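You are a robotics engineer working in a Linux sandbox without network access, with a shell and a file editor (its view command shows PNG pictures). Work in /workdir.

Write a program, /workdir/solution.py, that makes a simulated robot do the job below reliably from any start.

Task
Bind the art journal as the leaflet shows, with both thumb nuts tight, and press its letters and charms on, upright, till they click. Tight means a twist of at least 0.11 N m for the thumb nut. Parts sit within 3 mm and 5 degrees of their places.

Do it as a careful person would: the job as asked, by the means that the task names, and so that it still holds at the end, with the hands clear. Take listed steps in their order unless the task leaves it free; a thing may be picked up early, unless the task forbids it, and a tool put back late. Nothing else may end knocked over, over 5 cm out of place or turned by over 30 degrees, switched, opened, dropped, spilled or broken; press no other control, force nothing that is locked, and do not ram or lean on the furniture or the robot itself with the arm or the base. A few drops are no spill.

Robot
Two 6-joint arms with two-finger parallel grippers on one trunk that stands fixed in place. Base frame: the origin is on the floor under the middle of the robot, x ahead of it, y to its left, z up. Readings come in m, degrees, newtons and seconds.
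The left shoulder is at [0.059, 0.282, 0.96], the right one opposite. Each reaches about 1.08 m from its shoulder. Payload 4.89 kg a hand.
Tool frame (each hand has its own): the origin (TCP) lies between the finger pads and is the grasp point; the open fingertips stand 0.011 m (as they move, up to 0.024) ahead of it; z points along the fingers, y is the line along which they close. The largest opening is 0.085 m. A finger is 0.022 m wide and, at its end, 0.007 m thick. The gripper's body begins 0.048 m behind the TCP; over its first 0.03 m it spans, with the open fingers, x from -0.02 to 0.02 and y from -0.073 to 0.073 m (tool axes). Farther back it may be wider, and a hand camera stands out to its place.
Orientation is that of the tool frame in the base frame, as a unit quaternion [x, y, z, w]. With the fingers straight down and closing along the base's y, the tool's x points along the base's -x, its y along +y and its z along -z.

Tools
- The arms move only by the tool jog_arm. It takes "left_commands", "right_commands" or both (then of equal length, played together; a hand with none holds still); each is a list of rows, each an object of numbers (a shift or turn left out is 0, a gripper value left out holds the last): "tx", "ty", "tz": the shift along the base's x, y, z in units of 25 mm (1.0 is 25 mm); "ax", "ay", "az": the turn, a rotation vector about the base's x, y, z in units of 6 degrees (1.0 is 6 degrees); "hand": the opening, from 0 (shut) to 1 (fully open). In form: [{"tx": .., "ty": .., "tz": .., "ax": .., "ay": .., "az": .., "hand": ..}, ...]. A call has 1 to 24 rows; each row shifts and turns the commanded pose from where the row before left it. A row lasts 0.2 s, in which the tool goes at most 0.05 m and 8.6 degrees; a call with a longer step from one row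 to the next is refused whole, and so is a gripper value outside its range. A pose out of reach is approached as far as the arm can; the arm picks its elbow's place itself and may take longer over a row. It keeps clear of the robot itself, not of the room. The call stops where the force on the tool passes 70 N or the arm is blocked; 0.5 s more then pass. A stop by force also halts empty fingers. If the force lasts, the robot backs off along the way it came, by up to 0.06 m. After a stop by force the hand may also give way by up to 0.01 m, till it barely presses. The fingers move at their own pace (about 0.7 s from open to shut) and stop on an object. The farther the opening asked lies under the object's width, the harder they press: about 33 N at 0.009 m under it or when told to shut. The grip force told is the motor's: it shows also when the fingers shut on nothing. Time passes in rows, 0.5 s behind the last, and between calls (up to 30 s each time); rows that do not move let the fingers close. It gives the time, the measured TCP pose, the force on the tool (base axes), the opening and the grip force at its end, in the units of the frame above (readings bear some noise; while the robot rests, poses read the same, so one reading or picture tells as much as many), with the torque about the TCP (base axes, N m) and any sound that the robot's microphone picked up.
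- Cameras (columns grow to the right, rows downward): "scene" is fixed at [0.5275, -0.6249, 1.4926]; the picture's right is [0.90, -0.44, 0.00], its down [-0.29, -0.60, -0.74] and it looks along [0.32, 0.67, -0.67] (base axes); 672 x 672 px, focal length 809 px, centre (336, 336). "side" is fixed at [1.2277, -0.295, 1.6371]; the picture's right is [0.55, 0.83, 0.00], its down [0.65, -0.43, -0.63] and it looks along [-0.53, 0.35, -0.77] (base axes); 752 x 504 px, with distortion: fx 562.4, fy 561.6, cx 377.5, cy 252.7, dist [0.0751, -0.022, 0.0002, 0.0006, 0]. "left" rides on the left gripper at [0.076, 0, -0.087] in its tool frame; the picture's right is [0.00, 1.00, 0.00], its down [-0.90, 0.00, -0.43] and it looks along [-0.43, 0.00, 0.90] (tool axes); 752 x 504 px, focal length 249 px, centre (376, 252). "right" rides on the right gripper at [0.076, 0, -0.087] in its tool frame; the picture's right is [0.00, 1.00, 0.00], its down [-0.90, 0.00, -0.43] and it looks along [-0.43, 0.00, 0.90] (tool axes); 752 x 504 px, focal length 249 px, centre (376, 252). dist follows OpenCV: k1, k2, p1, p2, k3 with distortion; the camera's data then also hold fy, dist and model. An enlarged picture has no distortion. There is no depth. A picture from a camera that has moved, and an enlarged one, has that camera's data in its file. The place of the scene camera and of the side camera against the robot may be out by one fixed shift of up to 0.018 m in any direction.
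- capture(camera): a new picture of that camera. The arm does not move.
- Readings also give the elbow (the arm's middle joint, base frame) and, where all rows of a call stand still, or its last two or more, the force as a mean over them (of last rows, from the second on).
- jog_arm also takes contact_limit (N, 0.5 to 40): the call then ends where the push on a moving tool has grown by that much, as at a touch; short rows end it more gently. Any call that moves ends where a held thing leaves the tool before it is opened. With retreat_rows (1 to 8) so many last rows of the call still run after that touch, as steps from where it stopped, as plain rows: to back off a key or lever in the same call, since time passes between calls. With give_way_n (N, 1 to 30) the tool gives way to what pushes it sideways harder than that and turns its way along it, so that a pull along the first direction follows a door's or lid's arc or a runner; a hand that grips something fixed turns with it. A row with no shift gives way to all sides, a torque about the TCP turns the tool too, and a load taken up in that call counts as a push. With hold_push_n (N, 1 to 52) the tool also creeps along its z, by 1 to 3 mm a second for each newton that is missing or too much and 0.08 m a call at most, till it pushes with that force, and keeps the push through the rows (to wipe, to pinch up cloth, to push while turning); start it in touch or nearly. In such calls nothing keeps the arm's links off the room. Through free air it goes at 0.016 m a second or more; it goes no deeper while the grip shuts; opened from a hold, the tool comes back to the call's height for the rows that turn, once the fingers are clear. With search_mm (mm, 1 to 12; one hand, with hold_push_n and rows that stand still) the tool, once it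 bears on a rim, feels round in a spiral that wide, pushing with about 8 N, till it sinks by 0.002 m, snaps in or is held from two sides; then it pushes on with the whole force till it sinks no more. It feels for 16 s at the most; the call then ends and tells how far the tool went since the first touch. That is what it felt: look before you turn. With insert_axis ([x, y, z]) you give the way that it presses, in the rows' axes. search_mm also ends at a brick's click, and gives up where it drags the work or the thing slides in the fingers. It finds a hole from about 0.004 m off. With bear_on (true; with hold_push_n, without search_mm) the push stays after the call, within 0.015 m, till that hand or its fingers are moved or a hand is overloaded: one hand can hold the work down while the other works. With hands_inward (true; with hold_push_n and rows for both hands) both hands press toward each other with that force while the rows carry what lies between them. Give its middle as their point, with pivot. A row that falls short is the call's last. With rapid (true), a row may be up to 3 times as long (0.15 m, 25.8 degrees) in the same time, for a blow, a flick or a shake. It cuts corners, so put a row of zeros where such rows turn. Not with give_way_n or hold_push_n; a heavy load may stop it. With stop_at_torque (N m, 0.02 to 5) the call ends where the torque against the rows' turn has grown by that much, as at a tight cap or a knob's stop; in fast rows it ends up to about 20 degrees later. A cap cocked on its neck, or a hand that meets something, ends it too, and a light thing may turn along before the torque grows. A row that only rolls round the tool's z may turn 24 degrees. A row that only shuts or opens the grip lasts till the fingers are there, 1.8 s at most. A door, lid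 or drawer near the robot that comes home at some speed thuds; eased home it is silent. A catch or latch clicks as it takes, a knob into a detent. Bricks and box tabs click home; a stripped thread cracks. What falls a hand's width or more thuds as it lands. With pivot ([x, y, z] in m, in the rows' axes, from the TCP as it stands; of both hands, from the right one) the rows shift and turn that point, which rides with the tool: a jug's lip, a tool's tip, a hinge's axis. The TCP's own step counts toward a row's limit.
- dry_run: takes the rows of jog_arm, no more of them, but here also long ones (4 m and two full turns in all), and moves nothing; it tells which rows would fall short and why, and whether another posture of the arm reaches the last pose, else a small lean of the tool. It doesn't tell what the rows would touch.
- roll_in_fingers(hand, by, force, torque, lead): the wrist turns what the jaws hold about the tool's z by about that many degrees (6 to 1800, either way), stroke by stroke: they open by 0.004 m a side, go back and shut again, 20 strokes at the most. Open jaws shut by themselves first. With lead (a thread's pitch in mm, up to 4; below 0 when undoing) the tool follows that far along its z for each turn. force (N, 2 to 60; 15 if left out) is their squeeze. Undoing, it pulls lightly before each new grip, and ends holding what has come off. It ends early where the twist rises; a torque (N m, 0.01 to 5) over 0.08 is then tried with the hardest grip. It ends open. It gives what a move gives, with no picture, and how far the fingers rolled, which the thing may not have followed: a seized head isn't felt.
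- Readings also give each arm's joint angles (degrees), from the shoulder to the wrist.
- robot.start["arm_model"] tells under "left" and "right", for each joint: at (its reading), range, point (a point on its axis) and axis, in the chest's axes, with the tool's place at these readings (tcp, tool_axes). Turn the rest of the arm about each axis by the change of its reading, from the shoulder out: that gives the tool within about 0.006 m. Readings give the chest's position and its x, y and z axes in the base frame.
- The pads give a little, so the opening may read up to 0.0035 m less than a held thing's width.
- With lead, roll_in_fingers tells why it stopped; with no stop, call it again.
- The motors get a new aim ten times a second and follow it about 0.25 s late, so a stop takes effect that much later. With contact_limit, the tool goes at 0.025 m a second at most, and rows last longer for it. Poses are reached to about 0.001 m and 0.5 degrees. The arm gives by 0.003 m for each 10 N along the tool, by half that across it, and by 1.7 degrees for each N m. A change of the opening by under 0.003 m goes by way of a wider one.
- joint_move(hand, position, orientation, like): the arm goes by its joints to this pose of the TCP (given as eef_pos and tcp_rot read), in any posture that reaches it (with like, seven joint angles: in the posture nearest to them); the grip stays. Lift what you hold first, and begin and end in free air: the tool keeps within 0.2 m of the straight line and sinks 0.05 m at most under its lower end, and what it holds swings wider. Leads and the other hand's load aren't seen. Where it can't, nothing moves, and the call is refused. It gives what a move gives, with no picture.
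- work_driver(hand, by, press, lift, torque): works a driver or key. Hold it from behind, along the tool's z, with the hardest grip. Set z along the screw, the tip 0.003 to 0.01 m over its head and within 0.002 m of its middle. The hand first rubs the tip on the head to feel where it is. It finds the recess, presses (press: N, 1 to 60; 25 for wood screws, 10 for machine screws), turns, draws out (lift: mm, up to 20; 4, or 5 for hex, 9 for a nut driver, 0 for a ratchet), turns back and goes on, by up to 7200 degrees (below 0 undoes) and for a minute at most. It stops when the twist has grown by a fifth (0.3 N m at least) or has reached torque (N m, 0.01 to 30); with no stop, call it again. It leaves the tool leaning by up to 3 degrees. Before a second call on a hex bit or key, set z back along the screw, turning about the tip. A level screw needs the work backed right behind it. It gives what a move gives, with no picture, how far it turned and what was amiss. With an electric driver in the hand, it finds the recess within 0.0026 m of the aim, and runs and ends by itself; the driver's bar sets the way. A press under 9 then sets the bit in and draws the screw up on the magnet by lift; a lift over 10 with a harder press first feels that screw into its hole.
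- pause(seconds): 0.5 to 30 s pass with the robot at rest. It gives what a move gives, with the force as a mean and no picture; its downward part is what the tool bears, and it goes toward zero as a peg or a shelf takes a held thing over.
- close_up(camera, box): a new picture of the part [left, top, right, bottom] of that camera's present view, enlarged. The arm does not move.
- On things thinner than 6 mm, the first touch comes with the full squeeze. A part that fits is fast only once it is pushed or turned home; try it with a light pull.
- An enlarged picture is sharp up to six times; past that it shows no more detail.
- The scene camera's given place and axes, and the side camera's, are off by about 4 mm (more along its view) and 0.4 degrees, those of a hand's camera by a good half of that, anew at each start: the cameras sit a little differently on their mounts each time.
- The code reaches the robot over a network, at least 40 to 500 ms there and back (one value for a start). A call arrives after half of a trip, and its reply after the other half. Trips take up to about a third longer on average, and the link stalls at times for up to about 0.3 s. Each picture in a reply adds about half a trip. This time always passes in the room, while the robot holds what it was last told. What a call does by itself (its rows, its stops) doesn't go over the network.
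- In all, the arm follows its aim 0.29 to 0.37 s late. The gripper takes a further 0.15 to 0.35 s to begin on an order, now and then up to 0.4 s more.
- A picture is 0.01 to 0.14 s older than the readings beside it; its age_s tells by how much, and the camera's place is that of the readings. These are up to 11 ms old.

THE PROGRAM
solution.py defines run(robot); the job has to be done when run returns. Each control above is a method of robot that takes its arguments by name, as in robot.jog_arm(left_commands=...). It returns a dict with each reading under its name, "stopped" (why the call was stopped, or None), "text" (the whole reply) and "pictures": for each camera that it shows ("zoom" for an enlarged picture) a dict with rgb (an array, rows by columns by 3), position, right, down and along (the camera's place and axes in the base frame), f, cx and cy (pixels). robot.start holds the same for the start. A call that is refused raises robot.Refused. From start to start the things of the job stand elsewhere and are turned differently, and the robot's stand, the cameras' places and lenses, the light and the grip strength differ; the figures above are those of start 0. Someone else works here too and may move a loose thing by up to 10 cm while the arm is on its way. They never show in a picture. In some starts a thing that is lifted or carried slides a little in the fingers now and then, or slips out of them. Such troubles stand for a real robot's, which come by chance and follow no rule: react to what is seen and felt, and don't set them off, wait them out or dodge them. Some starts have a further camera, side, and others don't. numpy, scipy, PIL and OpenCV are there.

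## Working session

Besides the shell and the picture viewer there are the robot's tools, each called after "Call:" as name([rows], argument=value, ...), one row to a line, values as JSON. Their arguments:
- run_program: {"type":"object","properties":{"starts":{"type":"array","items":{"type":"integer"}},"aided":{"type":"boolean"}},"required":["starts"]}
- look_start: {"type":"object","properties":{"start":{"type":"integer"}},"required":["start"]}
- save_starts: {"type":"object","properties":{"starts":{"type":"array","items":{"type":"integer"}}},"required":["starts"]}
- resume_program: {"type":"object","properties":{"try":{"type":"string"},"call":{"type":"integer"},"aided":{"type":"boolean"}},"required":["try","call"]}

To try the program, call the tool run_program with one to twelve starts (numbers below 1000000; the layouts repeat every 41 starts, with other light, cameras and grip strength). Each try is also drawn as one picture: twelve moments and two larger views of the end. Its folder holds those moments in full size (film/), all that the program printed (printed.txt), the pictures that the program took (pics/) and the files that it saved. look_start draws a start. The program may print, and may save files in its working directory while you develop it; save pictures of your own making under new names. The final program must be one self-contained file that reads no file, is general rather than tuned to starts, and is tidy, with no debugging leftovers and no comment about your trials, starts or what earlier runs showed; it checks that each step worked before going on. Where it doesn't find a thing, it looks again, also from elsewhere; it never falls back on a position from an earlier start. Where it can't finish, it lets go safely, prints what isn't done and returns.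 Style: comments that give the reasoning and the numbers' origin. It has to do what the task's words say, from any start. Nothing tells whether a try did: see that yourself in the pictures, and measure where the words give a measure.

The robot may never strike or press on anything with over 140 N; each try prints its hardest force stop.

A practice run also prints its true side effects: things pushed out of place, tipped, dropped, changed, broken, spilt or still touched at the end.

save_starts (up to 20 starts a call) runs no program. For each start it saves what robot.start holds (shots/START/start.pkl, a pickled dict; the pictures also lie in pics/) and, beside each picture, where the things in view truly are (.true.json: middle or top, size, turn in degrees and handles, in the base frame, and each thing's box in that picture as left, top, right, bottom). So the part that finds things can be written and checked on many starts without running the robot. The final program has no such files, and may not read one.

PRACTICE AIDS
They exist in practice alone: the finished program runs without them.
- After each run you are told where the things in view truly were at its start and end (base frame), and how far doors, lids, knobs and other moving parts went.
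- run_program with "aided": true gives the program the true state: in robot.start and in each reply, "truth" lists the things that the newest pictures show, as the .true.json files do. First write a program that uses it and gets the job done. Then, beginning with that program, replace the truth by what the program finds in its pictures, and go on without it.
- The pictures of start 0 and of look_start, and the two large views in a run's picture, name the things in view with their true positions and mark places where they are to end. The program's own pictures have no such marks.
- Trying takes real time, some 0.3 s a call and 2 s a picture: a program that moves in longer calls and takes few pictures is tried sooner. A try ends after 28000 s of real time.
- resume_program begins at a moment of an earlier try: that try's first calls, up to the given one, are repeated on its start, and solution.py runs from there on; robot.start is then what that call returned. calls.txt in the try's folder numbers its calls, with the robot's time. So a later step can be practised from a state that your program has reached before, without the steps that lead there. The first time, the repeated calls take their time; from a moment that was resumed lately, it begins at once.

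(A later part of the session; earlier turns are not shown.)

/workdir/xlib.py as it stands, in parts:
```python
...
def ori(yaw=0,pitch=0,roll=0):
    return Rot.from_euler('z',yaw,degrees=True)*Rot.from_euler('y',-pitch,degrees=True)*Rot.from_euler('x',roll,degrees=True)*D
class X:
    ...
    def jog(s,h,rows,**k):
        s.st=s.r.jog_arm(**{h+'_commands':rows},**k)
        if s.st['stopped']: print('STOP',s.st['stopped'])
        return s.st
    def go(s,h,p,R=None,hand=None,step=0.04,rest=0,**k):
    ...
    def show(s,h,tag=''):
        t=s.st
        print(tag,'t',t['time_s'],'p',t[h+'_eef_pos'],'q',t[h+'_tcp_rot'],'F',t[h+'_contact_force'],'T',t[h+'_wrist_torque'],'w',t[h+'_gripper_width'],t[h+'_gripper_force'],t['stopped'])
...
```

View /workdir/view/a.png

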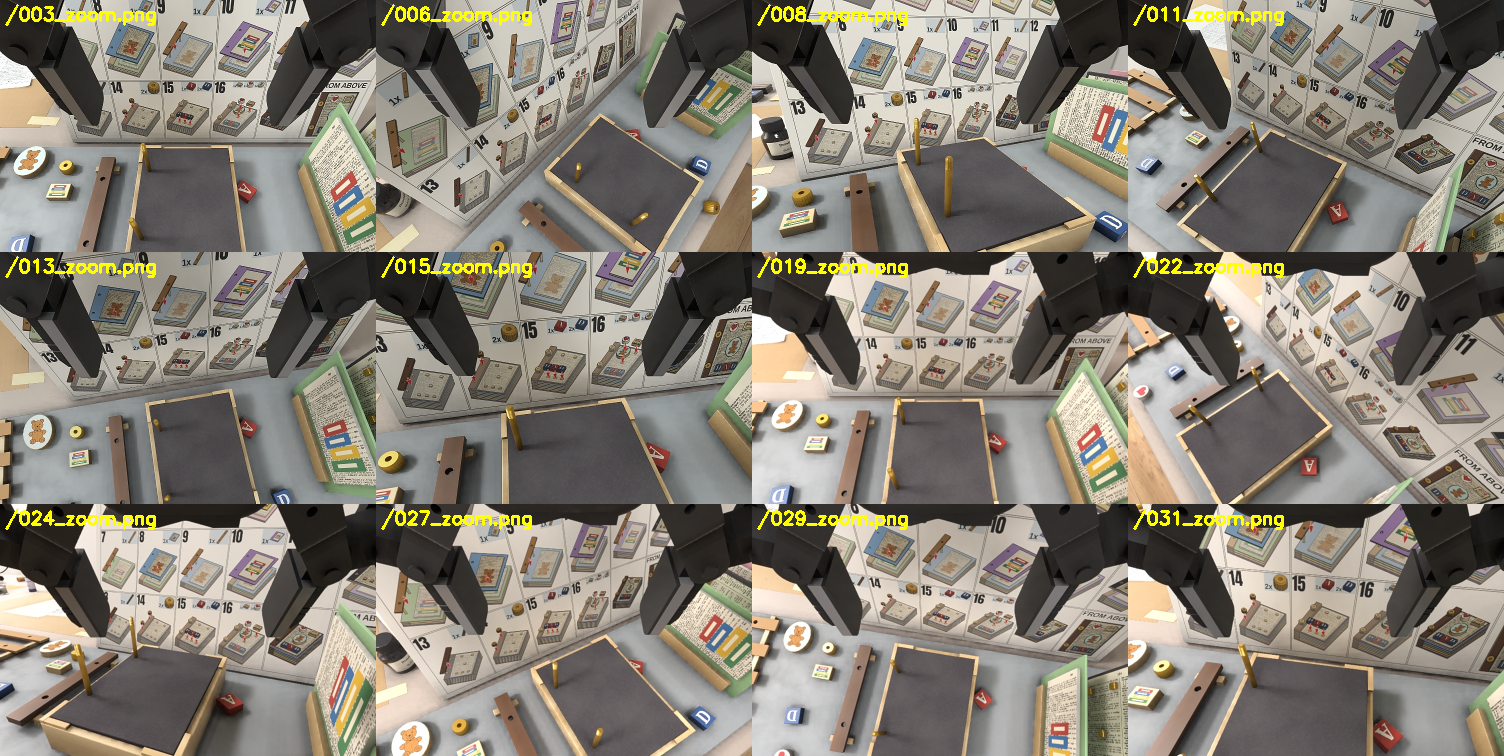

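View /workdir/view/b.png

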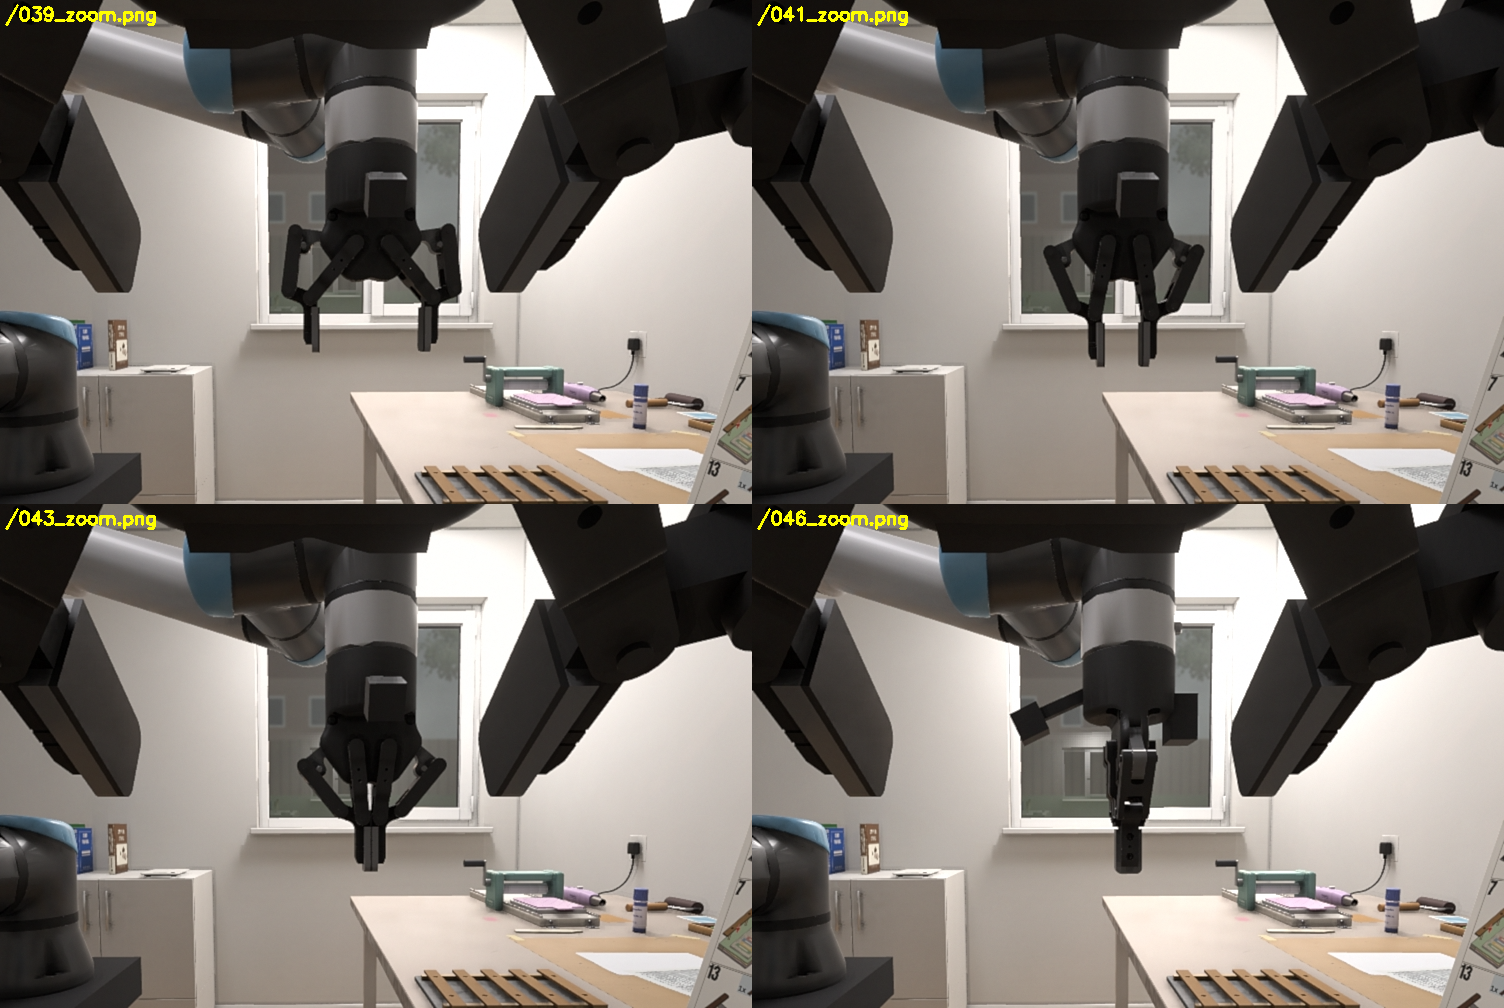

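```bash
cd /workdir; cat > tools/ba.py <<'E'
import pickle,numpy as np,cv2,time,sys
from scipy.spatial.transform import Rotation as Rot
from scipy.optimize import least_squares
log=pickle.load(open(sys.argv[1],'rb'))
sift=cv2.SIFT_create(3000,contrastThreshold=0.02)
V=[]
for h,z,st in log:
    g=cv2.cvtColor(z['rgb'],cv2.COLOR_RGB2GRAY)
    k,d=sift.detectAndCompute(g,None)
    R=np.array([z['right'],z['down'],z['along']]).T
    R=Rot.from_matrix(R).as_matrix()
    uv=np.array([p.pt for p in k])+0.25
    V.append(dict(h=h,R=R,p=np.array(z['position']),f=z['f'],n=np.c_[(uv-[z['cx'],z['cy']])/z['f'],np.ones(len(uv))],d=d))
    Rt=Rot.from_quat(st[h+'_tcp_rot'])
    print(h,len(k),(R.T@(np.array(st[h+'_eef_pos'])-z['position'])*1000).round(2),(Rt.inv()*Rot.from_matrix(R)).as_euler('xyz',degrees=True).round(2))
bf=cv2.BFMatcher()
def pose(v,x): return v['p']+v['R']@x[:3], v['R']@Rot.from_rotvec(x[3:]).as_matrix()
def epi(a,b,na,nb,xa,xb):
    pa,Ra=pose(a,xa); pb,Rb=pose(b,xb)
    ra=na@Ra.T; rb=nb@Rb.T; t=pb-pa
    e=np.einsum('ij,ij->i',np.cross(ra,rb),t[None])
    ga=np.cross(rb,t)@Ra; gb=np.cross(t,ra)@Rb
    return e/np.sqrt((ga[:,:2]**2).sum(1)+(gb[:,:2]**2).sum(1))*450
P=[]
for i in range(len(V)):
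    for j in range(i):
        m=[a for a,b in bf.knnMatch(V[i]['d'],V[j]['d'],k=2) if a.distance<0.75*b.distance]
        na=V[i]['n'][[a.queryIdx for a in m]]; nb=V[j]['n'][[a.trainIdx for a in m]]
        e=epi(V[i],V[j],na,nb,np.zeros(6),np.zeros(6)); ok=abs(e)<8
        P.append((i,j,na[ok],nb[ok]))
print([len(p[2]) for p in P])
def solve(sel):
    Q=[p for p in P if sel(p)]
    def res(x,split=False):
        X={'left':x[:6],'right':x[6:]}
        r=[epi(V[i],V[j],a,b,X[V[i]['h']],X[V[j]['h']]) for i,j,a,b in Q]
        return r if split else np.concatenate(r+[x*10])
    s=least_squares(res,np.zeros(12),loss='cauchy',f_scale=0.4,x_scale=1e-3)
    r=res(s.x,True)
    print((s.x.reshape(2,6)*[1000,1000,1000,57.3,57.3,57.3]).round(2).tolist(),'med',np.median(abs(np.concatenate(r))).round(3))
    print(' pair bias',[float(np.median(a).round(1)) for a in r])
solve(lambda p:V[p[0]]['h']==V[p[1]]['h'])
solve(lambda p:True)
E
time python3 tools/ba.py runs/008_start4/log.pkl
```

```text
left 1217 [ -1.42  32.38 110.06] [-2.545e+01  3.000e-02  8.983e+01]
left 1165 [ -0.5  32.2 110. ] [-2.548e+01 -2.000e-02  8.984e+01]
left 1262 [ -1.1   32.7  110.83] [-2.540e+01  8.000e-02  8.986e+01]
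left 1297 [ -0.96  31.45 109.66] [-2.550e+01 -3.000e-02  8.991e+01]
left 1135 [ -0.94  31.66 109.92] [-25.45  -0.    89.82]
left 1081 [ -1.02  31.93 110.1 ] [-2.548e+01  2.000e-02  8.992e+01]
right 2367 [  0.97  30.93 111.18] [-25.39  -0.    89.88]
right 2462 [  0.48  31.58 112.06] [-2.553e+01  8.000e-02  8.987e+01]
right 2590 [  0.71  30.63 111.85] [-2.547e+01  8.000e-02  8.982e+01]
right 2657 [  0.96  30.34 111.2 ] [-2.537e+01  3.000e-02  8.979e+01]
right 2667 [  0.7   31.33 111.82] [-2.548e+01  3.000e-02  8.986e+01]
right 2012 [  0.59  30.95 111.85] [-2.546e+01  6.000e-02  8.988e+01]
[76, 178, 66, 162, 33, 111, 188, 123, 112, 79, 181, 63, 112, 122, 98, 416, 71, 155, 167, 203, 211, 54, 44, 52, 213, 93, 37, 130, 153, 82, 199, 180, 104, 154, 282, 122, 180, 205, 165, 119, 149, 165, 283, 41, 185, 182, 48, 67, 134, 233, 116, 338, 260, 169, 156, 138, 44, 76, 146, 83, 179, 241, 105, 213, 134, 137]
[[-0.98, -0.26, 6.45, -0.02, -0.29, -0.32], [-0.52, 2.75, -1.93, -0.0, -0.12, -0.12]] med 0.252
 pair bias [-0.0, -0.0, -0.1, 0.0, 0.4, -0.0, -0.4, 0.2, -0.3, 0.0, -0.1, 0.1, -0.0, -0.1, -0.3, -0.0, -0.2, -0.2, 0.1, -0.1, 0.0, 0.1, 0.0, -0.2, -0.0, -0.1, -0.1, -0.0, 0.0, -0.2]
[[-2.75, 2.13, 4.92, 0.19, -0.13, -0.03], [-0.01, 2.52, -1.71, -0.02, -0.14, 0.01]] med 0.365
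 pair bias [0.4, 0.2, -0.7, 0.5, 1.2, 0.5, -0.6, 1.3, -0.4, -0.1, -0.0, 0.5, 0.1, 0.3, -0.2, -0.1, 0.8, 0.1, 0.3, -0.2, -0.0, -0.2, 2.1, 0.1, -0.5, -0.6, 0.1, -0.3, 0.1, 0.4, 0.7, -0.2, -0.6, -0.1, -0.2, -0.5, -0.3, 0.4, -0.3, 0.3, 0.0, -0.1, 0.0, -0.6, -0.1, -0.2, 0.8, -0.2, 0.3, -0.6, -0.0, -0.0, -0.1, -0.2, -0.2, 0.1, 0.7, 0.4, 0.3, -0.7, -0.0, -0.2, -0.3, -0.0, -0.2, -0.2]
real	0m4.011s
user	0m7.018s
sys	0m0.204s
```

```bash
cd /workdir; cat > solution.py <<'E'
import sys; sys.path.insert(0,'/workdir')
from xlib import *
import pickle
def run(robot):
    x=X(robot); O=np.array([0.708,0.0,0.0]); log=[]
    h='left'
    x.go('right',[0.5,-0.4,1.1])
    x.go(h,[0.76,0.06,0.92],ori(0,30),rest=2)
    def shot(cmd):
        r=robot.close_up(camera=h,box=[188,30,564,282]); 
        log.append((h,r['pictures']['zoom'],dict(x.st),cmd,{k:v for k,v in r.items() if k!='pictures'}))
    shot([0,0,0])
    moves=[(0,0,0)]+[(0,1,0)]*3+[(0,-1,0)]*3+[(0,.3,0)]*3+[(1,0,0)]*2+[(-1,0,0)]*2+[(0,0,1)]*2+[(0,0,-1)]*2+[(0,10,0),(0,-10,0),(0,40,0),(0,-40,0),(-40,0,0),(40,0,0),(0,0,40),(0,0,-40),(0,40,0),(0,0,40),(0,-40,0),(0,0,-40)]
    for m in moves:
        x.jog(h,[dict(tx=m[0]/25,ty=m[1]/25,tz=m[2]/25),{},{}]); shot(m)
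    pickle.dump(log,open('log.pkl','wb'))
    x.go(h,[0.76,0.24,0.92],ori(0,0),rest=2)
    r=robot.close_up(camera=h,box=[188,30,564,282])
    print(list(r)); print([ (t['name'],t['centre']) for t in r['truth']] if isinstance(r['truth'],list) else r['truth'])
E
```

```text
(no output)
```

Call:
run_program(starts=[4], aided=true)

```text
start 4: the program ran to its end; ended at 56 s after 65 calls; force stops 0; side effects: none; picture: runs/009_start4/film.png
truly, at the start (base frame, m): pink journal page middle [0.708, -0.187, 0.843], turned 90.0 degrees; spacer strip middle [0.624, 0.385, 0.799], turned 0.0 degrees; yellow journal page middle [0.708, -0.277, 0.843], turned 90.0 degrees; spacer strip middle [0.666, 0.385, 0.799], turned 0.0 degrees; green journal page middle [0.708, -0.097, 0.843], turned 90.0 degrees; spacer strip middle [0.708, 0.385, 0.799], turned 0.0 degrees; blue journal page middle [0.708, -0.322, 0.843], turned 90.0 degrees; spacer strip middle [0.75, 0.385, 0.799], turned 0.0 degrees; purple journal page middle [0.708, -0.232, 0.843], turned 90.0 degrees; spacer strip middle [0.792, 0.385, 0.799], turned 0.0 degrees; front cover middle [0.708, -0.143, 0.843], turned 90.0 degrees; spine bar middle [0.708, 0.166, 0.8], turned -90.0 degrees; thumb nut middle [0.595, 0.006, 0.791], turned 129.0 degrees; thumb nut middle [0.771, 0.222, 0.795], turned -26.0 degrees; letter tile middle [0.635, -0.037, 0.794], turned -80.0 degrees; letter tile middle [0.735, -0.015, 0.794], turned 139.0 degrees
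truly, at the end (base frame, m): pink journal page middle [0.708, -0.187, 0.843], turned 90.0 degrees; spacer strip middle [0.624, 0.385, 0.799], turned 0.0 degrees; yellow journal page middle [0.708, -0.277, 0.843], turned 90.0 degrees; spacer strip middle [0.666, 0.385, 0.799], turned 0.0 degrees; green journal page middle [0.708, -0.097, 0.843], turned 90.0 degrees; spacer strip middle [0.708, 0.385, 0.799], turned 0.0 degrees; blue journal page middle [0.708, -0.322, 0.843], turned 90.0 degrees; spacer strip middle [0.75, 0.385, 0.799], turned 0.0 degrees; purple journal page middle [0.708, -0.232, 0.843], turned 90.0 degrees; spacer strip middle [0.792, 0.385, 0.799], turned 0.0 degrees; front cover middle [0.708, -0.143, 0.843], turned 90.0 degrees; spine bar middle [0.708, 0.166, 0.8], turned -90.0 degrees; thumb nut middle [0.595, 0.006, 0.791], turned 129.0 degrees; thumb nut middle [0.771, 0.222, 0.795], turned -26.0 degrees; letter tile middle [0.635, -0.037, 0.794], turned -80.0 degrees; letter tile middle [0.735, -0.015, 0.794], turned 139.0 degrees
['stopped', 'text', '2.00 times; it has an f, cx and cy of its own', 'truth', 'pictures']
[('pink journal page', [0.708, -0.187, 0.843]), ('spacer strip', [0.624, 0.385, 0.799]), ('yellow journal page', [0.708, -0.277, 0.843]), ('spacer strip', [0.666, 0.385, 0.799]), ('green journal page', [0.708, -0.097, 0.843]), ('spacer strip', [0.708, 0.385, 0.799]), ('blue journal page', [0.708, -0.322, 0.843]), ('spacer strip', [0.75, 0.385, 0.799]), ('purple journal page', [0.708, -0.232, 0.843]), ('spacer strip', [0.792, 0.385, 0.799]), ('front cover', [0.708, -0.143, 0.843]), ('spine bar', [0.708, 0.166, 0.8]), ('thumb nut', [0.595, 0.006, 0.791]), ('thumb nut', [0.771, 0.222, 0.795]), ('letter tile', [0.635, -0.037,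 0.794]), ('letter tile', [0.735, -0.015, 0.794])]
```

```bash
cd /workdir; cat > tools/ba2.py <<'E'
import pickle,numpy as np,cv2,sys
from scipy.spatial.transform import Rotation as Rot
from scipy.optimize import least_squares
from scipy.sparse import lil_matrix
np.set_printoptions(suppress=True,linewidth=200,precision=2)
log=pickle.load(open(sys.argv[1],'rb'))
G=[cv2.cvtColor(l[1]['rgb'],cv2.COLOR_RGB2GRAY) for l in log]
Z=[l[1] for l in log]
R=[Rot.from_matrix(np.array([z['right'],z['down'],z['along']]).T) for z in Z]
Pp=np.array([z['position'] for z in Z]); f=Z[0]['f']; c=np.array([Z[0]['cx'],Z[0]['cy']])
sift=cv2.SIFT_create(1500); K=[sift.detectAndCompute(g,None) for g in G]
bf=cv2.BFMatcher(); n0=len(K[0][0])
U=np.full((len(G),n0,2),np.nan)
for i in range(len(G)):
    for a,b in bf.knnMatch(K[0][1],K[i][1],k=2):
        if a.distance<0.6*b.distance: U[i,a.queryIdx]=K[i][0][a.trainIdx].pt
X=[];keep=[]
for j in range(n0):
    ok=np.where(~np.isnan(U[:,j,0]))[0]
    if len(ok)<24 or np.ptp(Pp[ok],axis=0).max()<0.03: continue
    d=np.array([R[i].apply([*((U[i,j]-c)/f),1]) for i in ok]); d/=np.linalg.norm(d,axis=1)[:,None]
    A=np.eye(3)-d[:,:,None]*d[:,None]; x=np.linalg.lstsq(A.sum(0),np.einsum('nij,nj->i',A,Pp[ok]),rcond=None)[0]
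    e=np.linalg.norm(np.einsum('nij,nj->ni',A,x-Pp[ok]),axis=1)
    if e.max()<0.002 and 0.13<np.linalg.norm(x-Pp[0])<0.5: X.append(x);keep.append(j)
X=np.array(X);U=U[:,keep]; print(len(X))
I,J=np.where(~np.isnan(U[:,:,0])); n=len(G)
Rm=Rot.concatenate(R)
def res(x):
    d=x[:6*n].reshape(n,6); Xs=X+x[6*n:].reshape(-1,3)*1e-3
    Rr=(Rot.from_rotvec(d[:,3:]*1e-3)*Rm).as_matrix()
    v=np.einsum('nji,nj->ni',Rr[I],Xs[J]-(Pp+d[:,:3]*1e-3)[I])
    return np.r_[(v[:,:2]/v[:,2:]*f+c-U[I,J]).ravel(),d.ravel()*0.05]
x=np.zeros(6*n+3*len(X))
import scipy.sparse as sp, scipy.sparse.linalg as sl
for it in range(8):
    r=res(x); rows=[];cols=[];vals=[]
    for k in range(9):
        y=x.copy()
        if k<6: y[k:6*n:6]+=1e-3; col=6*I+k
        else: y[6*n+k-6::3]+=1e-3; col=6*n+3*J+k-6
        d=(res(y)-r)[:2*len(I)]/1e-3
        rows+=list(range(2*len(I)));cols+=list(np.repeat(col,2));vals+=list(d)
    rows+=list(range(2*len(I),len(r)));cols+=list(range(6*n));vals+=[0.05]*(6*n)
    Jm=sp.csr_matrix((vals,(rows,cols)),shape=(len(r),len(x))); w=1/(1+(r/0.3)**2)
    x-=sl.spsolve((Jm.T@sp.diags(w)@Jm).tocsc(),Jm.T@(w*r))
print('med',np.median(abs(res(x))))
d=x[:6*n].reshape(n,6); T=np.array([l[2]['left_eef_pos'] for l in log])
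tc=np.array([-0.001,0.032,0.110])
cmd=np.cumsum([l[3] for l in log],axis=0)
true=np.array([Pp[i]+d[i,:3]*1e-3+(Rot.from_rotvec(d[i,3:]*1e-3)*R[i]).apply(tc) for i in range(n)])
camt=np.array([Pp[i]+R[i].apply(tc) for i in range(n)])
for i in range(n):
    print(log[i][3],'true-cmd',(true[i]-true[0])*1e3-cmd[i],'cam-cmd',(camt[i]-camt[0])*1e3-cmd[i],'tcp-cmd',(T[i]-T[0])*1e3-cmd[i],'rot',(R[i]*R[0].inv()).as_rotvec(degrees=True),d[i,3:]*.0573)
E
time python3 tools/ba2.py runs/009_start4/log.pkl
```

```text
61
med 0.06233021134883643
[0, 0, 0] true-cmd [0. 0. 0.] cam-cmd [0. 0. 0.] tcp-cmd [0. 0. 0.] rot [0. 0. 0.] [0.02 0.01 0.02]
(0, 0, 0) true-cmd [ 0.05  0.01 -0.02] cam-cmd [-0.01  0.   -0.02] tcp-cmd [-0.1  0.   0.1] rot [ 0.    0.01 -0.  ] [0.02 0.03 0.02]
(0, 1, 0) true-cmd [-0.01  1.1  -1.04] cam-cmd [-0.2   1.03 -0.8 ] tcp-cmd [-0.5  1.2 -1.2] rot [0.01 0.   0.01] [-0.   -0.01 -0.02]
(0, 1, 0) true-cmd [ 0.91  2.02 -1.92] cam-cmd [ 0.9   2.13 -1.81] tcp-cmd [ 0.6  1.9 -2.2] rot [0.   0.   0.01] [ 0.01  0.01 -0.02]
(0, 1, 0) true-cmd [ 0.87  2.03 -2.93] cam-cmd [ 0.7   2.03 -2.82] tcp-cmd [ 0.6  1.9 -3. ] rot [0.02 0.01 0.01] [-0.    0.   -0.02]
(0, -1, 0) true-cmd [ 0.88  2.   -2.95] cam-cmd [ 0.69  1.93 -2.72] tcp-cmd [ 0.8  1.9 -3. ] rot [0.02 0.01 0.01] [ 0.    0.01 -0.01]
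(0, -1, 0) true-cmd [ 1.81  3.   -2.98] cam-cmd [ 1.9   2.7  -2.81] tcp-cmd [ 1.9  2.9 -3.2] rot [ 0.02  0.   -0.01] [ 0.   -0.03  0.01]
(0, -1, 0) true-cmd [ 0.9   2.99 -2.91] cam-cmd [ 0.7   2.93 -2.7 ] tcp-cmd [ 0.7  3.2 -2.9] rot [ 0.02 -0.    0.01] [ 0.01  0.   -0.01]
(0, 0.3, 0) true-cmd [ 1.91  2.73 -3.95] cam-cmd [ 1.91  2.71 -3.67] tcp-cmd [ 1.7  2.7 -3.9] rot [ 0.01 -0.02  0.  ] [ 0.01  0.01 -0.01]
(0, 0.3, 0) true-cmd [ 1.88  2.42 -3.96] cam-cmd [ 1.91  2.41 -3.68] tcp-cmd [ 1.7  2.4 -3.9] rot [ 0.01 -0.01  0.  ] [ 0.01  0.01 -0.01]
(0, 0.3, 0) true-cmd [ 0.83  3.08 -3.93] cam-cmd [ 0.8   3.01 -3.99] tcp-cmd [ 0.8  3.1 -4. ] rot [ 0.   -0.01  0.01] [ 0.03 -0.02  0.  ]
(1, 0, 0) true-cmd [ 1.77  3.11 -3.94] cam-cmd [ 1.8   2.91 -3.61] tcp-cmd [ 1.7  3.  -4.1] rot [0. 0. 0.] [ 0.02 -0.05 -0.  ]
(1, 0, 0) true-cmd [ 1.86  3.07 -2.88] cam-cmd [ 1.81  3.19 -2.58] tcp-cmd [ 1.7  2.8 -3.1] rot [ 0.02 -0.01 -0.01] [0.01 0.02 0.02]
(-1, 0, 0) true-cmd [ 1.89  3.07 -2.79] cam-cmd [ 1.81  3.1  -2.77] tcp-cmd [ 1.7  3.  -2.9] rot [ 0.02 -0.02 -0.01] [-0.01  0.06  0.01]
(-1, 0, 0) true-cmd [ 0.98  2.08 -2.97] cam-cmd [ 1.    1.91 -2.79] tcp-cmd [ 0.7  2.  -3. ] rot [ 0.01 -0.01 -0.  ] [0.01 0.04 0.  ]
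(0, 0, 1) true-cmd [ 0.95  3.18 -3.  ] cam-cmd [ 0.8   2.94 -2.91] tcp-cmd [ 0.8  3.  -3.1] rot [0.03 0.01 0.01] [-0.03  0.01 -0.02]
(0, 0, 1) true-cmd [ 0.97  3.2  -2.96] cam-cmd [ 1.1   2.91 -2.8 ] tcp-cmd [ 0.7  3.1 -3.2] rot [ 0.01 -0.    0.  ] [-0.02  0.03 -0.02]
(0, 0, -1) true-cmd [ 0.89  3.16 -3.06] cam-cmd [ 1.    3.11 -3.01] tcp-cmd [ 0.9  3.1 -3.3] rot [ 0.02  0.01 -0.  ] [-0.01 -0.02 -0.01]
(0, 0, -1) true-cmd [ 0.95  3.13 -3.03] cam-cmd [ 1.01  2.8  -2.67] tcp-cmd [ 0.6  2.9 -3. ] rot [ 0.01 -0.01 -0.  ] [ 0.01  0.03 -0.  ]
(0, 10, 0) true-cmd [ 1.78  2.75 -4.03] cam-cmd [ 1.69  2.53 -3.94] tcp-cmd [ 1.5  2.7 -4.1] rot [0.02 0.02 0.01] [-0.01  0.06 -0.01]
(0, -10, 0) true-cmd [ 1.86  1.94 -2.98] cam-cmd [ 1.81  2.13 -2.88] tcp-cmd [ 1.6  1.8 -3. ] rot [ 0.02 -0.01  0.01] [ 0.   -0.01 -0.  ]
(0, 40, 0) true-cmd [ 1.31  3.43 -3.22] cam-cmd [ 1.3   3.02 -2.9 ] tcp-cmd [ 1.1  3.5 -3.2] rot [ 0.02 -0.    0.01] [-0.02 -0.06 -0.  ]
(0, -40, 0) true-cmd [ 1.23  3.79 -3.05] cam-cmd [ 1.3   3.61 -2.89] tcp-cmd [ 1.2  3.7 -3.1] rot [ 0.02 -0.01 -0.  ] [-0.03 -0.04 -0.01]
(-40, 0, 0) true-cmd [ 0.36  3.56 -2.43] cam-cmd [ 0.4   3.68 -2.28] tcp-cmd [ 0.1  3.4 -2.4] rot [ 0.01 -0.01 -0.01] [ 0.03  0.1  -0.02]
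(40, 0, 0) true-cmd [ 0.65  0.46 -1.08] cam-cmd [ 0.7   0.28 -1.  ] tcp-cmd [ 0.6  0.6 -1.1] rot [ 0.01 -0.   -0.02] [0.01 0.   0.01]
(0, 0, 40) true-cmd [ 1.62  0.49 -4.52] cam-cmd [ 2.21  0.51 -4.26] tcp-cmd [ 1.9  0.6 -4.5] rot [ 0.02 -0.02 -0.  ] [-0.04 -0.09  0.03]
(0, 0, -40) true-cmd [ 0.16  0.65 -4.3 ] cam-cmd [ 0.31  0.51 -4.27] tcp-cmd [-0.1  0.5 -4.5] rot [ 0.01 -0.02 -0.  ] [-0.01  0.04 -0.02]
(0, 40, 0) true-cmd [-0.37  0.83 -3.72] cam-cmd [-0.41  0.72 -3.64] tcp-cmd [-0.5  0.9 -3.7] rot [0.   0.02 0.01] [ 0.04 -0.03  0.04]
(0, 0, 40) true-cmd [ 0.3   0.89 -3.22] cam-cmd [ 0.4   0.51 -3.29] tcp-cmd [ 0.2  0.7 -3.3] rot [ 0.01 -0.    0.  ] [-0.05  0.04  0.01]
(0, -40, 0) true-cmd [ 1.15  1.48 -5.04] cam-cmd [ 1.89  1.61 -4.73] tcp-cmd [ 1.7  1.4 -4.7] rot [ 0.02  0.02 -0.  ] [-0.   -0.29  0.03]
(0, 0, -40) true-cmd [ 1.44  2.74 -3.51] cam-cmd [ 1.4   2.52 -3.4 ] tcp-cmd [ 1.2  2.7 -3.8] rot [ 0.   -0.    0.01] [ 0.01  0.   -0.02]
real	0m2.361s
user	0m2.602s
sys	0m0.293s
```

```bash
cd /workdir; cat > solution.py <<'E'
import sys; sys.path.insert(0,'/workdir')
from xlib import *
import pickle
def run(robot):
    x=X(robot); h='left'; log=[]
    x.go(h,[0.7,0.2,0.95],ori(0,0),rest=2)
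    def t(tag,step,n,rep,rest=1,**k):
        for i in range(rep):
            s=np.array(step)*(1 if i%2==0 else -1)
            a=dict(x.st)
            x.jog(h,[dict(zip(['tx','ty','tz','ax','ay','az'],map(float,s/[25,25,25,6,6,6])))]*n+[{}]*rest,**k)
            log.append((tag,s*n,a,dict(x.st)))
    t('1x1',[0,0,-1,0,0,0],1,12)
    t('10x1',[0,0,-1,0,0,0],10,8)
    t('1x10',[0,0,-10,0,0,0],1,12)
    t('1x40',[0,0,-40,0,0,0],1,8)
    t('8x5',[0,0,-5,0,0,0],8,8)
    t('cl',[0,0,-10,0,0,0],1,10,contact_limit=5)
    t('gw',[0,0,-5,0,0,0],2,8,give_way_n=3)
    t('rot',[0,0,0,0,0,3],1,8)
    t('rot.2',[0,0,0,0,0,.2],1,6)
    t('tiny',[0,0,0.01,0,0,0],1,6)
    for i in range(8):
        a=dict(x.st); p=[0.7+0.0003*i,0.2,0.95-0.01*(i%2)]
        x.st=robot.joint_move(hand=h,position=p,orientation=[0,1,0,0])
        log.append(('jm',np.r_[(np.array(p)-a[h+'_eef_pos'])*1000,0,0,0],a,dict(x.st)))
    pickle.dump(log,open('log.pkl','wb'))
E
cat > tools/mv.py <<'E'
import pickle,numpy as np,sys
from scipy.spatial.transform import Rotation as Rot
np.set_printoptions(suppress=True,linewidth=200,precision=2)
last=None
for tag,s,a,b in pickle.load(open(sys.argv[1],'rb')):
    h='left'
    e=(np.array(b[h+'_eef_pos'])-a[h+'_eef_pos'])*1000-s[:3]
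    r=(Rot.from_quat(b[h+'_tcp_rot'])*Rot.from_quat(a[h+'_tcp_rot']).inv()).as_rotvec(degrees=True)-s[3:]
    if tag!=last: print('\n'+tag,'dt %.1f'%(b['time_s']-a['time_s']),end=': ')
    last=tag
    print('(%.1f %.1f %.1f | %.1f)'%(*e,r[2]),end=' ')
    if tag in('1x1','jm'): print(b[h+'_eef_pos'])
E
```

```text
(no output)
```

Call:
run_program(starts=[4])

```text
start 4: the program ran to its end; ended at 140 s after 95 calls; force stops 0; side effects: none; picture: runs/010_start4/film.png
truly, at the start (base frame, m): pink journal page middle [0.708, -0.187, 0.843], turned 90.0 degrees; spacer strip middle [0.624, 0.385, 0.799], turned 0.0 degrees; yellow journal page middle [0.708, -0.277, 0.843], turned 90.0 degrees; spacer strip middle [0.666, 0.385, 0.799], turned 0.0 degrees; green journal page middle [0.708, -0.097, 0.843], turned 90.0 degrees; spacer strip middle [0.708, 0.385, 0.799], turned 0.0 degrees; blue journal page middle [0.708, -0.322, 0.843], turned 90.0 degrees; spacer strip middle [0.75, 0.385, 0.799], turned 0.0 degrees; purple journal page middle [0.708, -0.232, 0.843], turned 90.0 degrees; spacer strip middle [0.792, 0.385, 0.799], turned 0.0 degrees; front cover middle [0.708, -0.143, 0.843], turned 90.0 degrees; spine bar middle [0.708, 0.166, 0.8], turned -90.0 degrees; thumb nut middle [0.595, 0.006, 0.791], turned 129.0 degrees; thumb nut middle [0.771, 0.222, 0.795], turned -26.0 degrees; letter tile middle [0.635, -0.037, 0.794], turned -80.0 degrees; letter tile middle [0.735, -0.015, 0.794], turned 139.0 degrees
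truly, at the end (base frame, m): pink journal page middle [0.708, -0.187, 0.843], turned 90.0 degrees; spacer strip middle [0.624, 0.385, 0.799], turned 0.0 degrees; yellow journal page middle [0.708, -0.277, 0.843], turned 90.0 degrees; spacer strip middle [0.666, 0.385, 0.799], turned 0.0 degrees; green journal page middle [0.708, -0.097, 0.843], turned 90.0 degrees; spacer strip middle [0.708, 0.385, 0.799], turned 0.0 degrees; blue journal page middle [0.708, -0.322, 0.843], turned 90.0 degrees; spacer strip middle [0.75, 0.385, 0.799], turned 0.0 degrees; purple journal page middle [0.708, -0.232, 0.843], turned 90.0 degrees; spacer strip middle [0.792, 0.385, 0.799], turned 0.0 degrees; front cover middle [0.708, -0.143, 0.843], turned 90.0 degrees; spine bar middle [0.708, 0.166, 0.8], turned -90.0 degrees; thumb nut middle [0.595, 0.006, 0.791], turned 129.0 degrees; thumb nut middle [0.771, 0.222, 0.795], turned -26.0 degrees; letter tile middle [0.635, -0.037, 0.794], turned -80.0 degrees; letter tile middle [0.735, -0.015, 0.794], turned 139.0 degrees
```

```bash
cd /workdir; python3 tools/mv.py $(ls -d runs/* | tail -1)/log.pkl
```

```text
1x1 dt 1.2: (-0.1 0.0 1.1 | 0.0) [0.7012, 0.1983, 0.9504]
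(-1.0 0.9 -0.1 | 0.0) [0.7002, 0.1992, 0.9513]
(-0.1 0.0 -0.1 | 0.0) [0.7001, 0.1992, 0.9502]
(-0.8 0.7 0.2 | 0.0) [0.6993, 0.1999, 0.9514]
(-0.2 0.1 -1.3 | 0.0) [0.6991, 0.2, 0.9491]
(0.2 0.2 -0.0 | 0.0) [0.6993, 0.2002, 0.9501]
(1.1 -0.2 0.1 | 0.0) [0.7004, 0.2, 0.9492]
(-0.1 -0.1 0.2 | 0.0) [0.7003, 0.1999, 0.9504]
(-0.2 0.1 -1.0 | 0.0) [0.7001, 0.2, 0.9484]
(0.1 0.2 0.0 | 0.0) [0.7002, 0.2002, 0.9494]
(-1.2 -0.4 -0.3 | 0.0) [0.699, 0.1998, 0.9481]
(1.3 0.3 0.8 | 0.0) [0.7003, 0.2001, 0.9499]

10x1 dt 2.9: (0.3 -0.1 0.1 | 0.0) (-0.3 -0.1 -0.3 | 0.0) (-0.9 1.8 1.1 | 0.0) (0.6 -1.5 -0.1 | 0.0) (-0.3 -0.1 -1.1 | 0.0) (0.1 0.0 0.4 | 0.0) (-0.8 0.3 0.4 | 0.0) (0.8 -0.4 -0.4 | 0.0) 
1x10 dt 1.2: (1.3 -1.0 0.3 | 0.0) (-1.2 1.0 0.4 | 0.0) (0.0 -0.2 0.1 | 0.0) (-0.5 0.4 -0.2 | 0.0) (-0.1 -1.7 0.3 | 0.0) (0.9 0.2 -1.5 | 0.0) (-1.0 0.1 0.4 | 0.0) (-0.2 1.0 0.7 | 0.0) (0.0 -0.2 -0.7 | 0.0) (1.2 0.2 -0.3 | 0.0) (-0.2 -0.1 0.3 | 0.0) (1.2 0.7 0.3 | 0.0) 
1x40 dt 1.2: (-0.5 0.7 -1.5 | 0.0) (-1.4 -1.8 0.2 | 0.0) (0.0 -0.6 0.9 | 0.0) (0.0 1.9 1.0 | 0.0) (-0.9 1.0 1.0 | 0.0) (2.1 0.1 -1.4 | 0.0) (-1.0 0.0 3.0 | 0.0) (0.1 -2.9 -0.3 | 0.0) 
8x5 dt 2.6: (0.4 1.1 -2.5 | 0.0) (0.7 0.6 -0.2 | 0.0) (-0.9 0.3 0.3 | 0.0) (0.4 -1.8 0.4 | 0.0) (0.4 0.6 -1.1 | 0.0) (-0.6 1.1 0.5 | 0.0) (-0.6 -1.3 -0.9 | 0.0) (0.5 1.5 0.0 | 0.0) 
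cl dt 1.4: (0.1 -0.5 -0.3 | 0.0) (-1.2 -1.0 -0.4 | 0.0) (1.0 0.8 -0.5 | 0.0) (-0.3 0.0 0.1 | 0.0) (0.1 0.9 0.6 | 0.0) (1.1 -1.0 0.8 | 0.0) (-0.2 -0.2 0.4 | 0.0) (0.0 1.1 1.0 | 0.0) (-0.3 0.1 0.4 | 0.0) (-1.1 -1.2 -1.7 | 0.0) 
gw dt 1.4: (0.6 -0.1 0.2 | 0.0) (-0.3 0.2 -0.6 | 0.0) (-0.1 -0.2 0.5 | 0.0) (-0.1 -0.1 -0.3 | 0.0) (0.0 0.3 -0.0 | 0.0) (-0.2 -0.1 0.3 | 0.0) (0.3 0.0 -0.4 | 0.0) (-0.2 0.4 0.5 | 0.0) 
rot dt 1.1: (1.0 -0.1 -0.7 | -0.1) (-0.3 0.0 0.0 | 0.3) (0.0 0.0 0.0 | -0.3) (0.1 -0.1 0.7 | 0.4) (0.0 0.1 -1.0 | -0.3) (-0.1 -0.2 1.0 | 0.1) (-1.2 0.1 -1.5 | -0.1) (1.3 0.9 0.5 | 0.1) 
rot.2 dt 1.2: (0.0 0.0 0.1 | -0.1) (0.0 0.0 0.0 | 0.1) (-1.0 -1.3 -0.1 | -0.2) (1.0 0.2 0.2 | 0.3) (-0.1 0.0 0.9 | -0.2) (-1.2 -0.1 0.1 | 0.1) 
tiny dt 1.2: (0.0 0.0 -0.0 | 0.1) (0.0 0.0 0.0 | 0.0) (0.0 0.0 -0.0 | 0.0) (0.0 0.0 0.0 | -0.1) (0.0 0.0 -0.0 | 0.1) (0.0 0.0 0.0 | 0.0) 
jm dt 1.0: (-0.1 0.1 0.1 | 0.0) [0.6999, 0.2001, 0.9501]
(0.1 -0.2 0.5 | 0.0) [0.7004, 0.1998, 0.9405]
(0.0 -0.1 -0.3 | 0.0) [0.7006, 0.1999, 0.9497]
(-0.3 0.0 0.3 | -0.1) [0.7006, 0.2, 0.9403]
(0.5 0.1 -0.1 | 0.0) [0.7017, 0.2001, 0.9499]
(0.2 -0.1 -0.3 | 0.1) [0.7017, 0.1999, 0.9397]
(-0.2 -0.2 0.0 | -0.1) [0.7016, 0.1998, 0.95]
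(-0.6 -0.2 0.0 | 0.1) [0.7015, 0.1998, 0.94]
```

```bash
cd /workdir; cat > solution.py <<'E'
import sys; sys.path.insert(0,'/workdir')
from xlib import *
import pickle
def run(robot):
    x=X(robot); h='left'; log=[]
    x.go(h,[0.7,0.2,0.95],ori(0,0),rest=2)
    def t(tag,step,n,rep,rest=1,alt=True,**k):
        for i in range(rep):
            s=np.array(step)*(1 if i%2==0 or not alt else -1)
            a=dict(x.st)
            try: x.jog(h,[dict(zip(['tx','ty','tz','ax','ay','az'],map(float,s/[25,25,25,6,6,6])))]*n+[{}]*rest,**k)
            except robot.Refused as e: print(tag,e); return
            log.append((tag,s*n,a,dict(x.st)))
    t('gw.3',[0.3,-0.3,0,0,0,0],1,8,alt=False,give_way_n=30)
    t('gw.15',[0,0.15,0,0,0,0],1,6,alt=False,give_way_n=30)
    t('gw40',[0,0,-20,0,0,0],2,6,give_way_n=30)
    t('gw40 r0',[0,0,-20,0,0,0],2,4,rest=0,give_way_n=30)
    t('gwxyz',[20,30,-10,0,0,0],3,6,give_way_n=30)
    t('gwrot',[0,0,0,0,0,0.3],1,6,alt=False,give_way_n=30)
    t('gwrot+t',[5,5,0,0,0,7],4,6,give_way_n=30)
    t('gwcl',[0,0,-5,0,0,0],4,8,give_way_n=30,contact_limit=5)
    t('gwz',[0,0,0,0,0,0],2,2,give_way_n=30)
    pickle.dump(log,open('log.pkl','wb'))
    x.go(h,[0.62,0.6,0.85],ori(0,0),rest=1,hand=0)
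    for w in (0,0.25,0.4,0.6):
        x.go(h,[0.62,0.6,0.815],ori(0,0),rest=3,hand=w)
        x.jog(h,[{'tz':-0.06}]*16,contact_limit=3); x.show(h)
        x.st=robot.pause(seconds=0.5); x.show(h)
    x.go(h,[0.62,0.6,0.83],ori(0,0),rest=3,hand=0)
    x.jog(h,[{'tz':-0.2}]*8,contact_limit=3,give_way_n=30); x.show(h); print(x.st['text'][:300])
    x.go(h,[0.62,0.6,0.83],ori(0,0),rest=3,hand=0)
    x.jog(h,[{}]*12,hold_push_n=5); x.show(h); print(x.st['text'][:300])
    x.go(h,[0.62,0.6,0.9],ori(0,0),rest=3,hand=0)
E
```

```text
(no output)
```

Call:
run_program(starts=[4])

```text
start 4: the program ran to its end; ended at 111 s after 71 calls; force stops 0; side effects: none; picture: runs/011_start4/film.png
truly, at the start (base frame, m): pink journal page middle [0.708, -0.187, 0.843], turned 90.0 degrees; spacer strip middle [0.624, 0.385, 0.799], turned 0.0 degrees; yellow journal page middle [0.708, -0.277, 0.843], turned 90.0 degrees; spacer strip middle [0.666, 0.385, 0.799], turned 0.0 degrees; green journal page middle [0.708, -0.097, 0.843], turned 90.0 degrees; spacer strip middle [0.708, 0.385, 0.799], turned 0.0 degrees; blue journal page middle [0.708, -0.322, 0.843], turned 90.0 degrees; spacer strip middle [0.75, 0.385, 0.799], turned 0.0 degrees; purple journal page middle [0.708, -0.232, 0.843], turned 90.0 degrees; spacer strip middle [0.792, 0.385, 0.799], turned 0.0 degrees; front cover middle [0.708, -0.143, 0.843], turned 90.0 degrees; spine bar middle [0.708, 0.166, 0.8], turned -90.0 degrees; thumb nut middle [0.595, 0.006, 0.791], turned 129.0 degrees; thumb nut middle [0.771, 0.222, 0.795], turned -26.0 degrees; letter tile middle [0.635, -0.037, 0.794], turned -80.0 degrees; letter tile middle [0.735, -0.015, 0.794], turned 139.0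 degrees
truly, at the end (base frame, m): pink journal page middle [0.708, -0.187, 0.843], turned 90.0 degrees; spacer strip middle [0.624, 0.385, 0.799], turned 0.0 degrees; yellow journal page middle [0.708, -0.277, 0.843], turned 90.0 degrees; spacer strip middle [0.666, 0.385, 0.799], turned 0.0 degrees; green journal page middle [0.708, -0.097, 0.843], turned 90.0 degrees; spacer strip middle [0.708, 0.385, 0.799], turned 0.0 degrees; blue journal page middle [0.708, -0.322, 0.843], turned 90.0 degrees; spacer strip middle [0.75, 0.385, 0.799], turned 0.0 degrees; purple journal page middle [0.708, -0.232, 0.843], turned 90.0 degrees; spacer strip middle [0.792, 0.385, 0.799], turned 0.0 degrees; front cover middle [0.708, -0.143, 0.843], turned 90.0 degrees; spine bar middle [0.708, 0.166, 0.8], turned -90.0 degrees; thumb nut middle [0.595, 0.006, 0.791], turned 129.0 degrees; thumb nut middle [0.771, 0.222, 0.795], turned -26.0 degrees; letter tile middle [0.635, -0.037, 0.794], turned -80.0 degrees; letter tile middle [0.735, -0.015, 0.794], turned 139.0 degrees
nded pose now lies on the row's line, as far along as the tool got
 t 89.7 p [0.6202, 0.5987, 0.8041] q [-0.002, 1.0, 0.001, -0.002] F [0.0, -0.1, 0.0] T [-0.02, 0.06, -0.02] w 0.0209 0.1 None
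STOP stopped in row 10 (left hand): the force on the tool changed by as much as was asked; the commanded pose now lies on the row's line, as far along as the tool got
 t 93.9 p [0.6207, 0.6008, 0.8033] q [0.003, 1.0, -0.003, 0.002] F [-0.7, -0.7, 0.7] T [-0.01, -0.02, -0.03] w 0.0336 0.0 stopped in row 10 (left hand): the force on the tool changed by as much as was asked; the commanded pose now lies on the row's line, as far along as the tool got
 t 95.1 p [0.6208, 0.6009, 0.8034] q [0.003, 1.0, -0.004, 0.002] F [0.3, 0.1, 0.5] T [-0.04, 0.02, 0.0] w 0.0336 0.1 None
STOP stopped in row 11 (left hand): the force on the tool changed by as much as was asked; the commanded pose now lies on the row's line, as far along as the tool got
 t 99.6 p [0.6197, 0.6, 0.8007] q [-0.002, 1.0, 0.0, -0.003] F [-0.5, -0.6, 1.1] T [-0.04, 0.0, 0.03] w 0.0509 0.1 stopped in row 11 (left hand): the force on the tool changed by as much as was asked; the commanded pose now lies on the row's line, as far along as the tool got
 t 100.8 p [0.6197, 0.6, 0.8007] q [-0.002, 1.0, 0.0, -0.003] F [-0.2, 0.0, 0.0] T [-0.03, -0.01, 0.01] w 0.0509 0.1 None
STOP stopped in row 7 (left hand): the force on the tool changed by as much as was asked; the commanded pose now lies on the row's line, as far along as the tool got
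 t 104.5 p [0.6195, 0.6001, 0.8039] q [-0.001, 1.0, 0.002, -0.001] F [-0.1, 0.2, 2.2] T [-0.01, 0.0, 0.03] w 0.0 32.1 stopped in row 7 (left hand): the force on the tool changed by as much as was asked; the commanded pose now lies on the row's line, as far along as the tool got
time_s: 104.5
left_eef_pos: [0.6195, 0.6001, 0.8039]
left_tcp_rot: [-0.001, 1.0, 0.002, -0.001]
left_contact_force: [-0.1, 0.2, 2.2]
left_wrist_torque: [-0.01, 0.0, 0.03]
left_gripper_width: 0.0
left_gripper_force: 32.1
left_joint angles: [-31.0, 28.8, 0.0, 108.2, 137.0, 90.2, -30.8]
left_elbow: [0.
 t 109.2 p [0.6195, 0.6001, 0.8068] q [-0.001, 1.0, 0.002, 0.0] F [-1.1, -0.4, 0.5] T [0.02, 0.0, -0.01] w 0.0 32.2 None
time_s: 109.2
left_eef_pos: [0.6195, 0.6001, 0.8068]
left_tcp_rot: [-0.001, 1.0, 0.002, 0.0]
left_contact_force: [-1.1, -0.4, 0.5]
left_mean force: [0.13, -0.02, 0.09]
left_wrist_torque: [0.02, 0.0, -0.01]
left_gripper_width: 0.0
left_gripper_force: 32.2
left_joint angles: [-30.9, 28.5, 0.0, 108.1,
```

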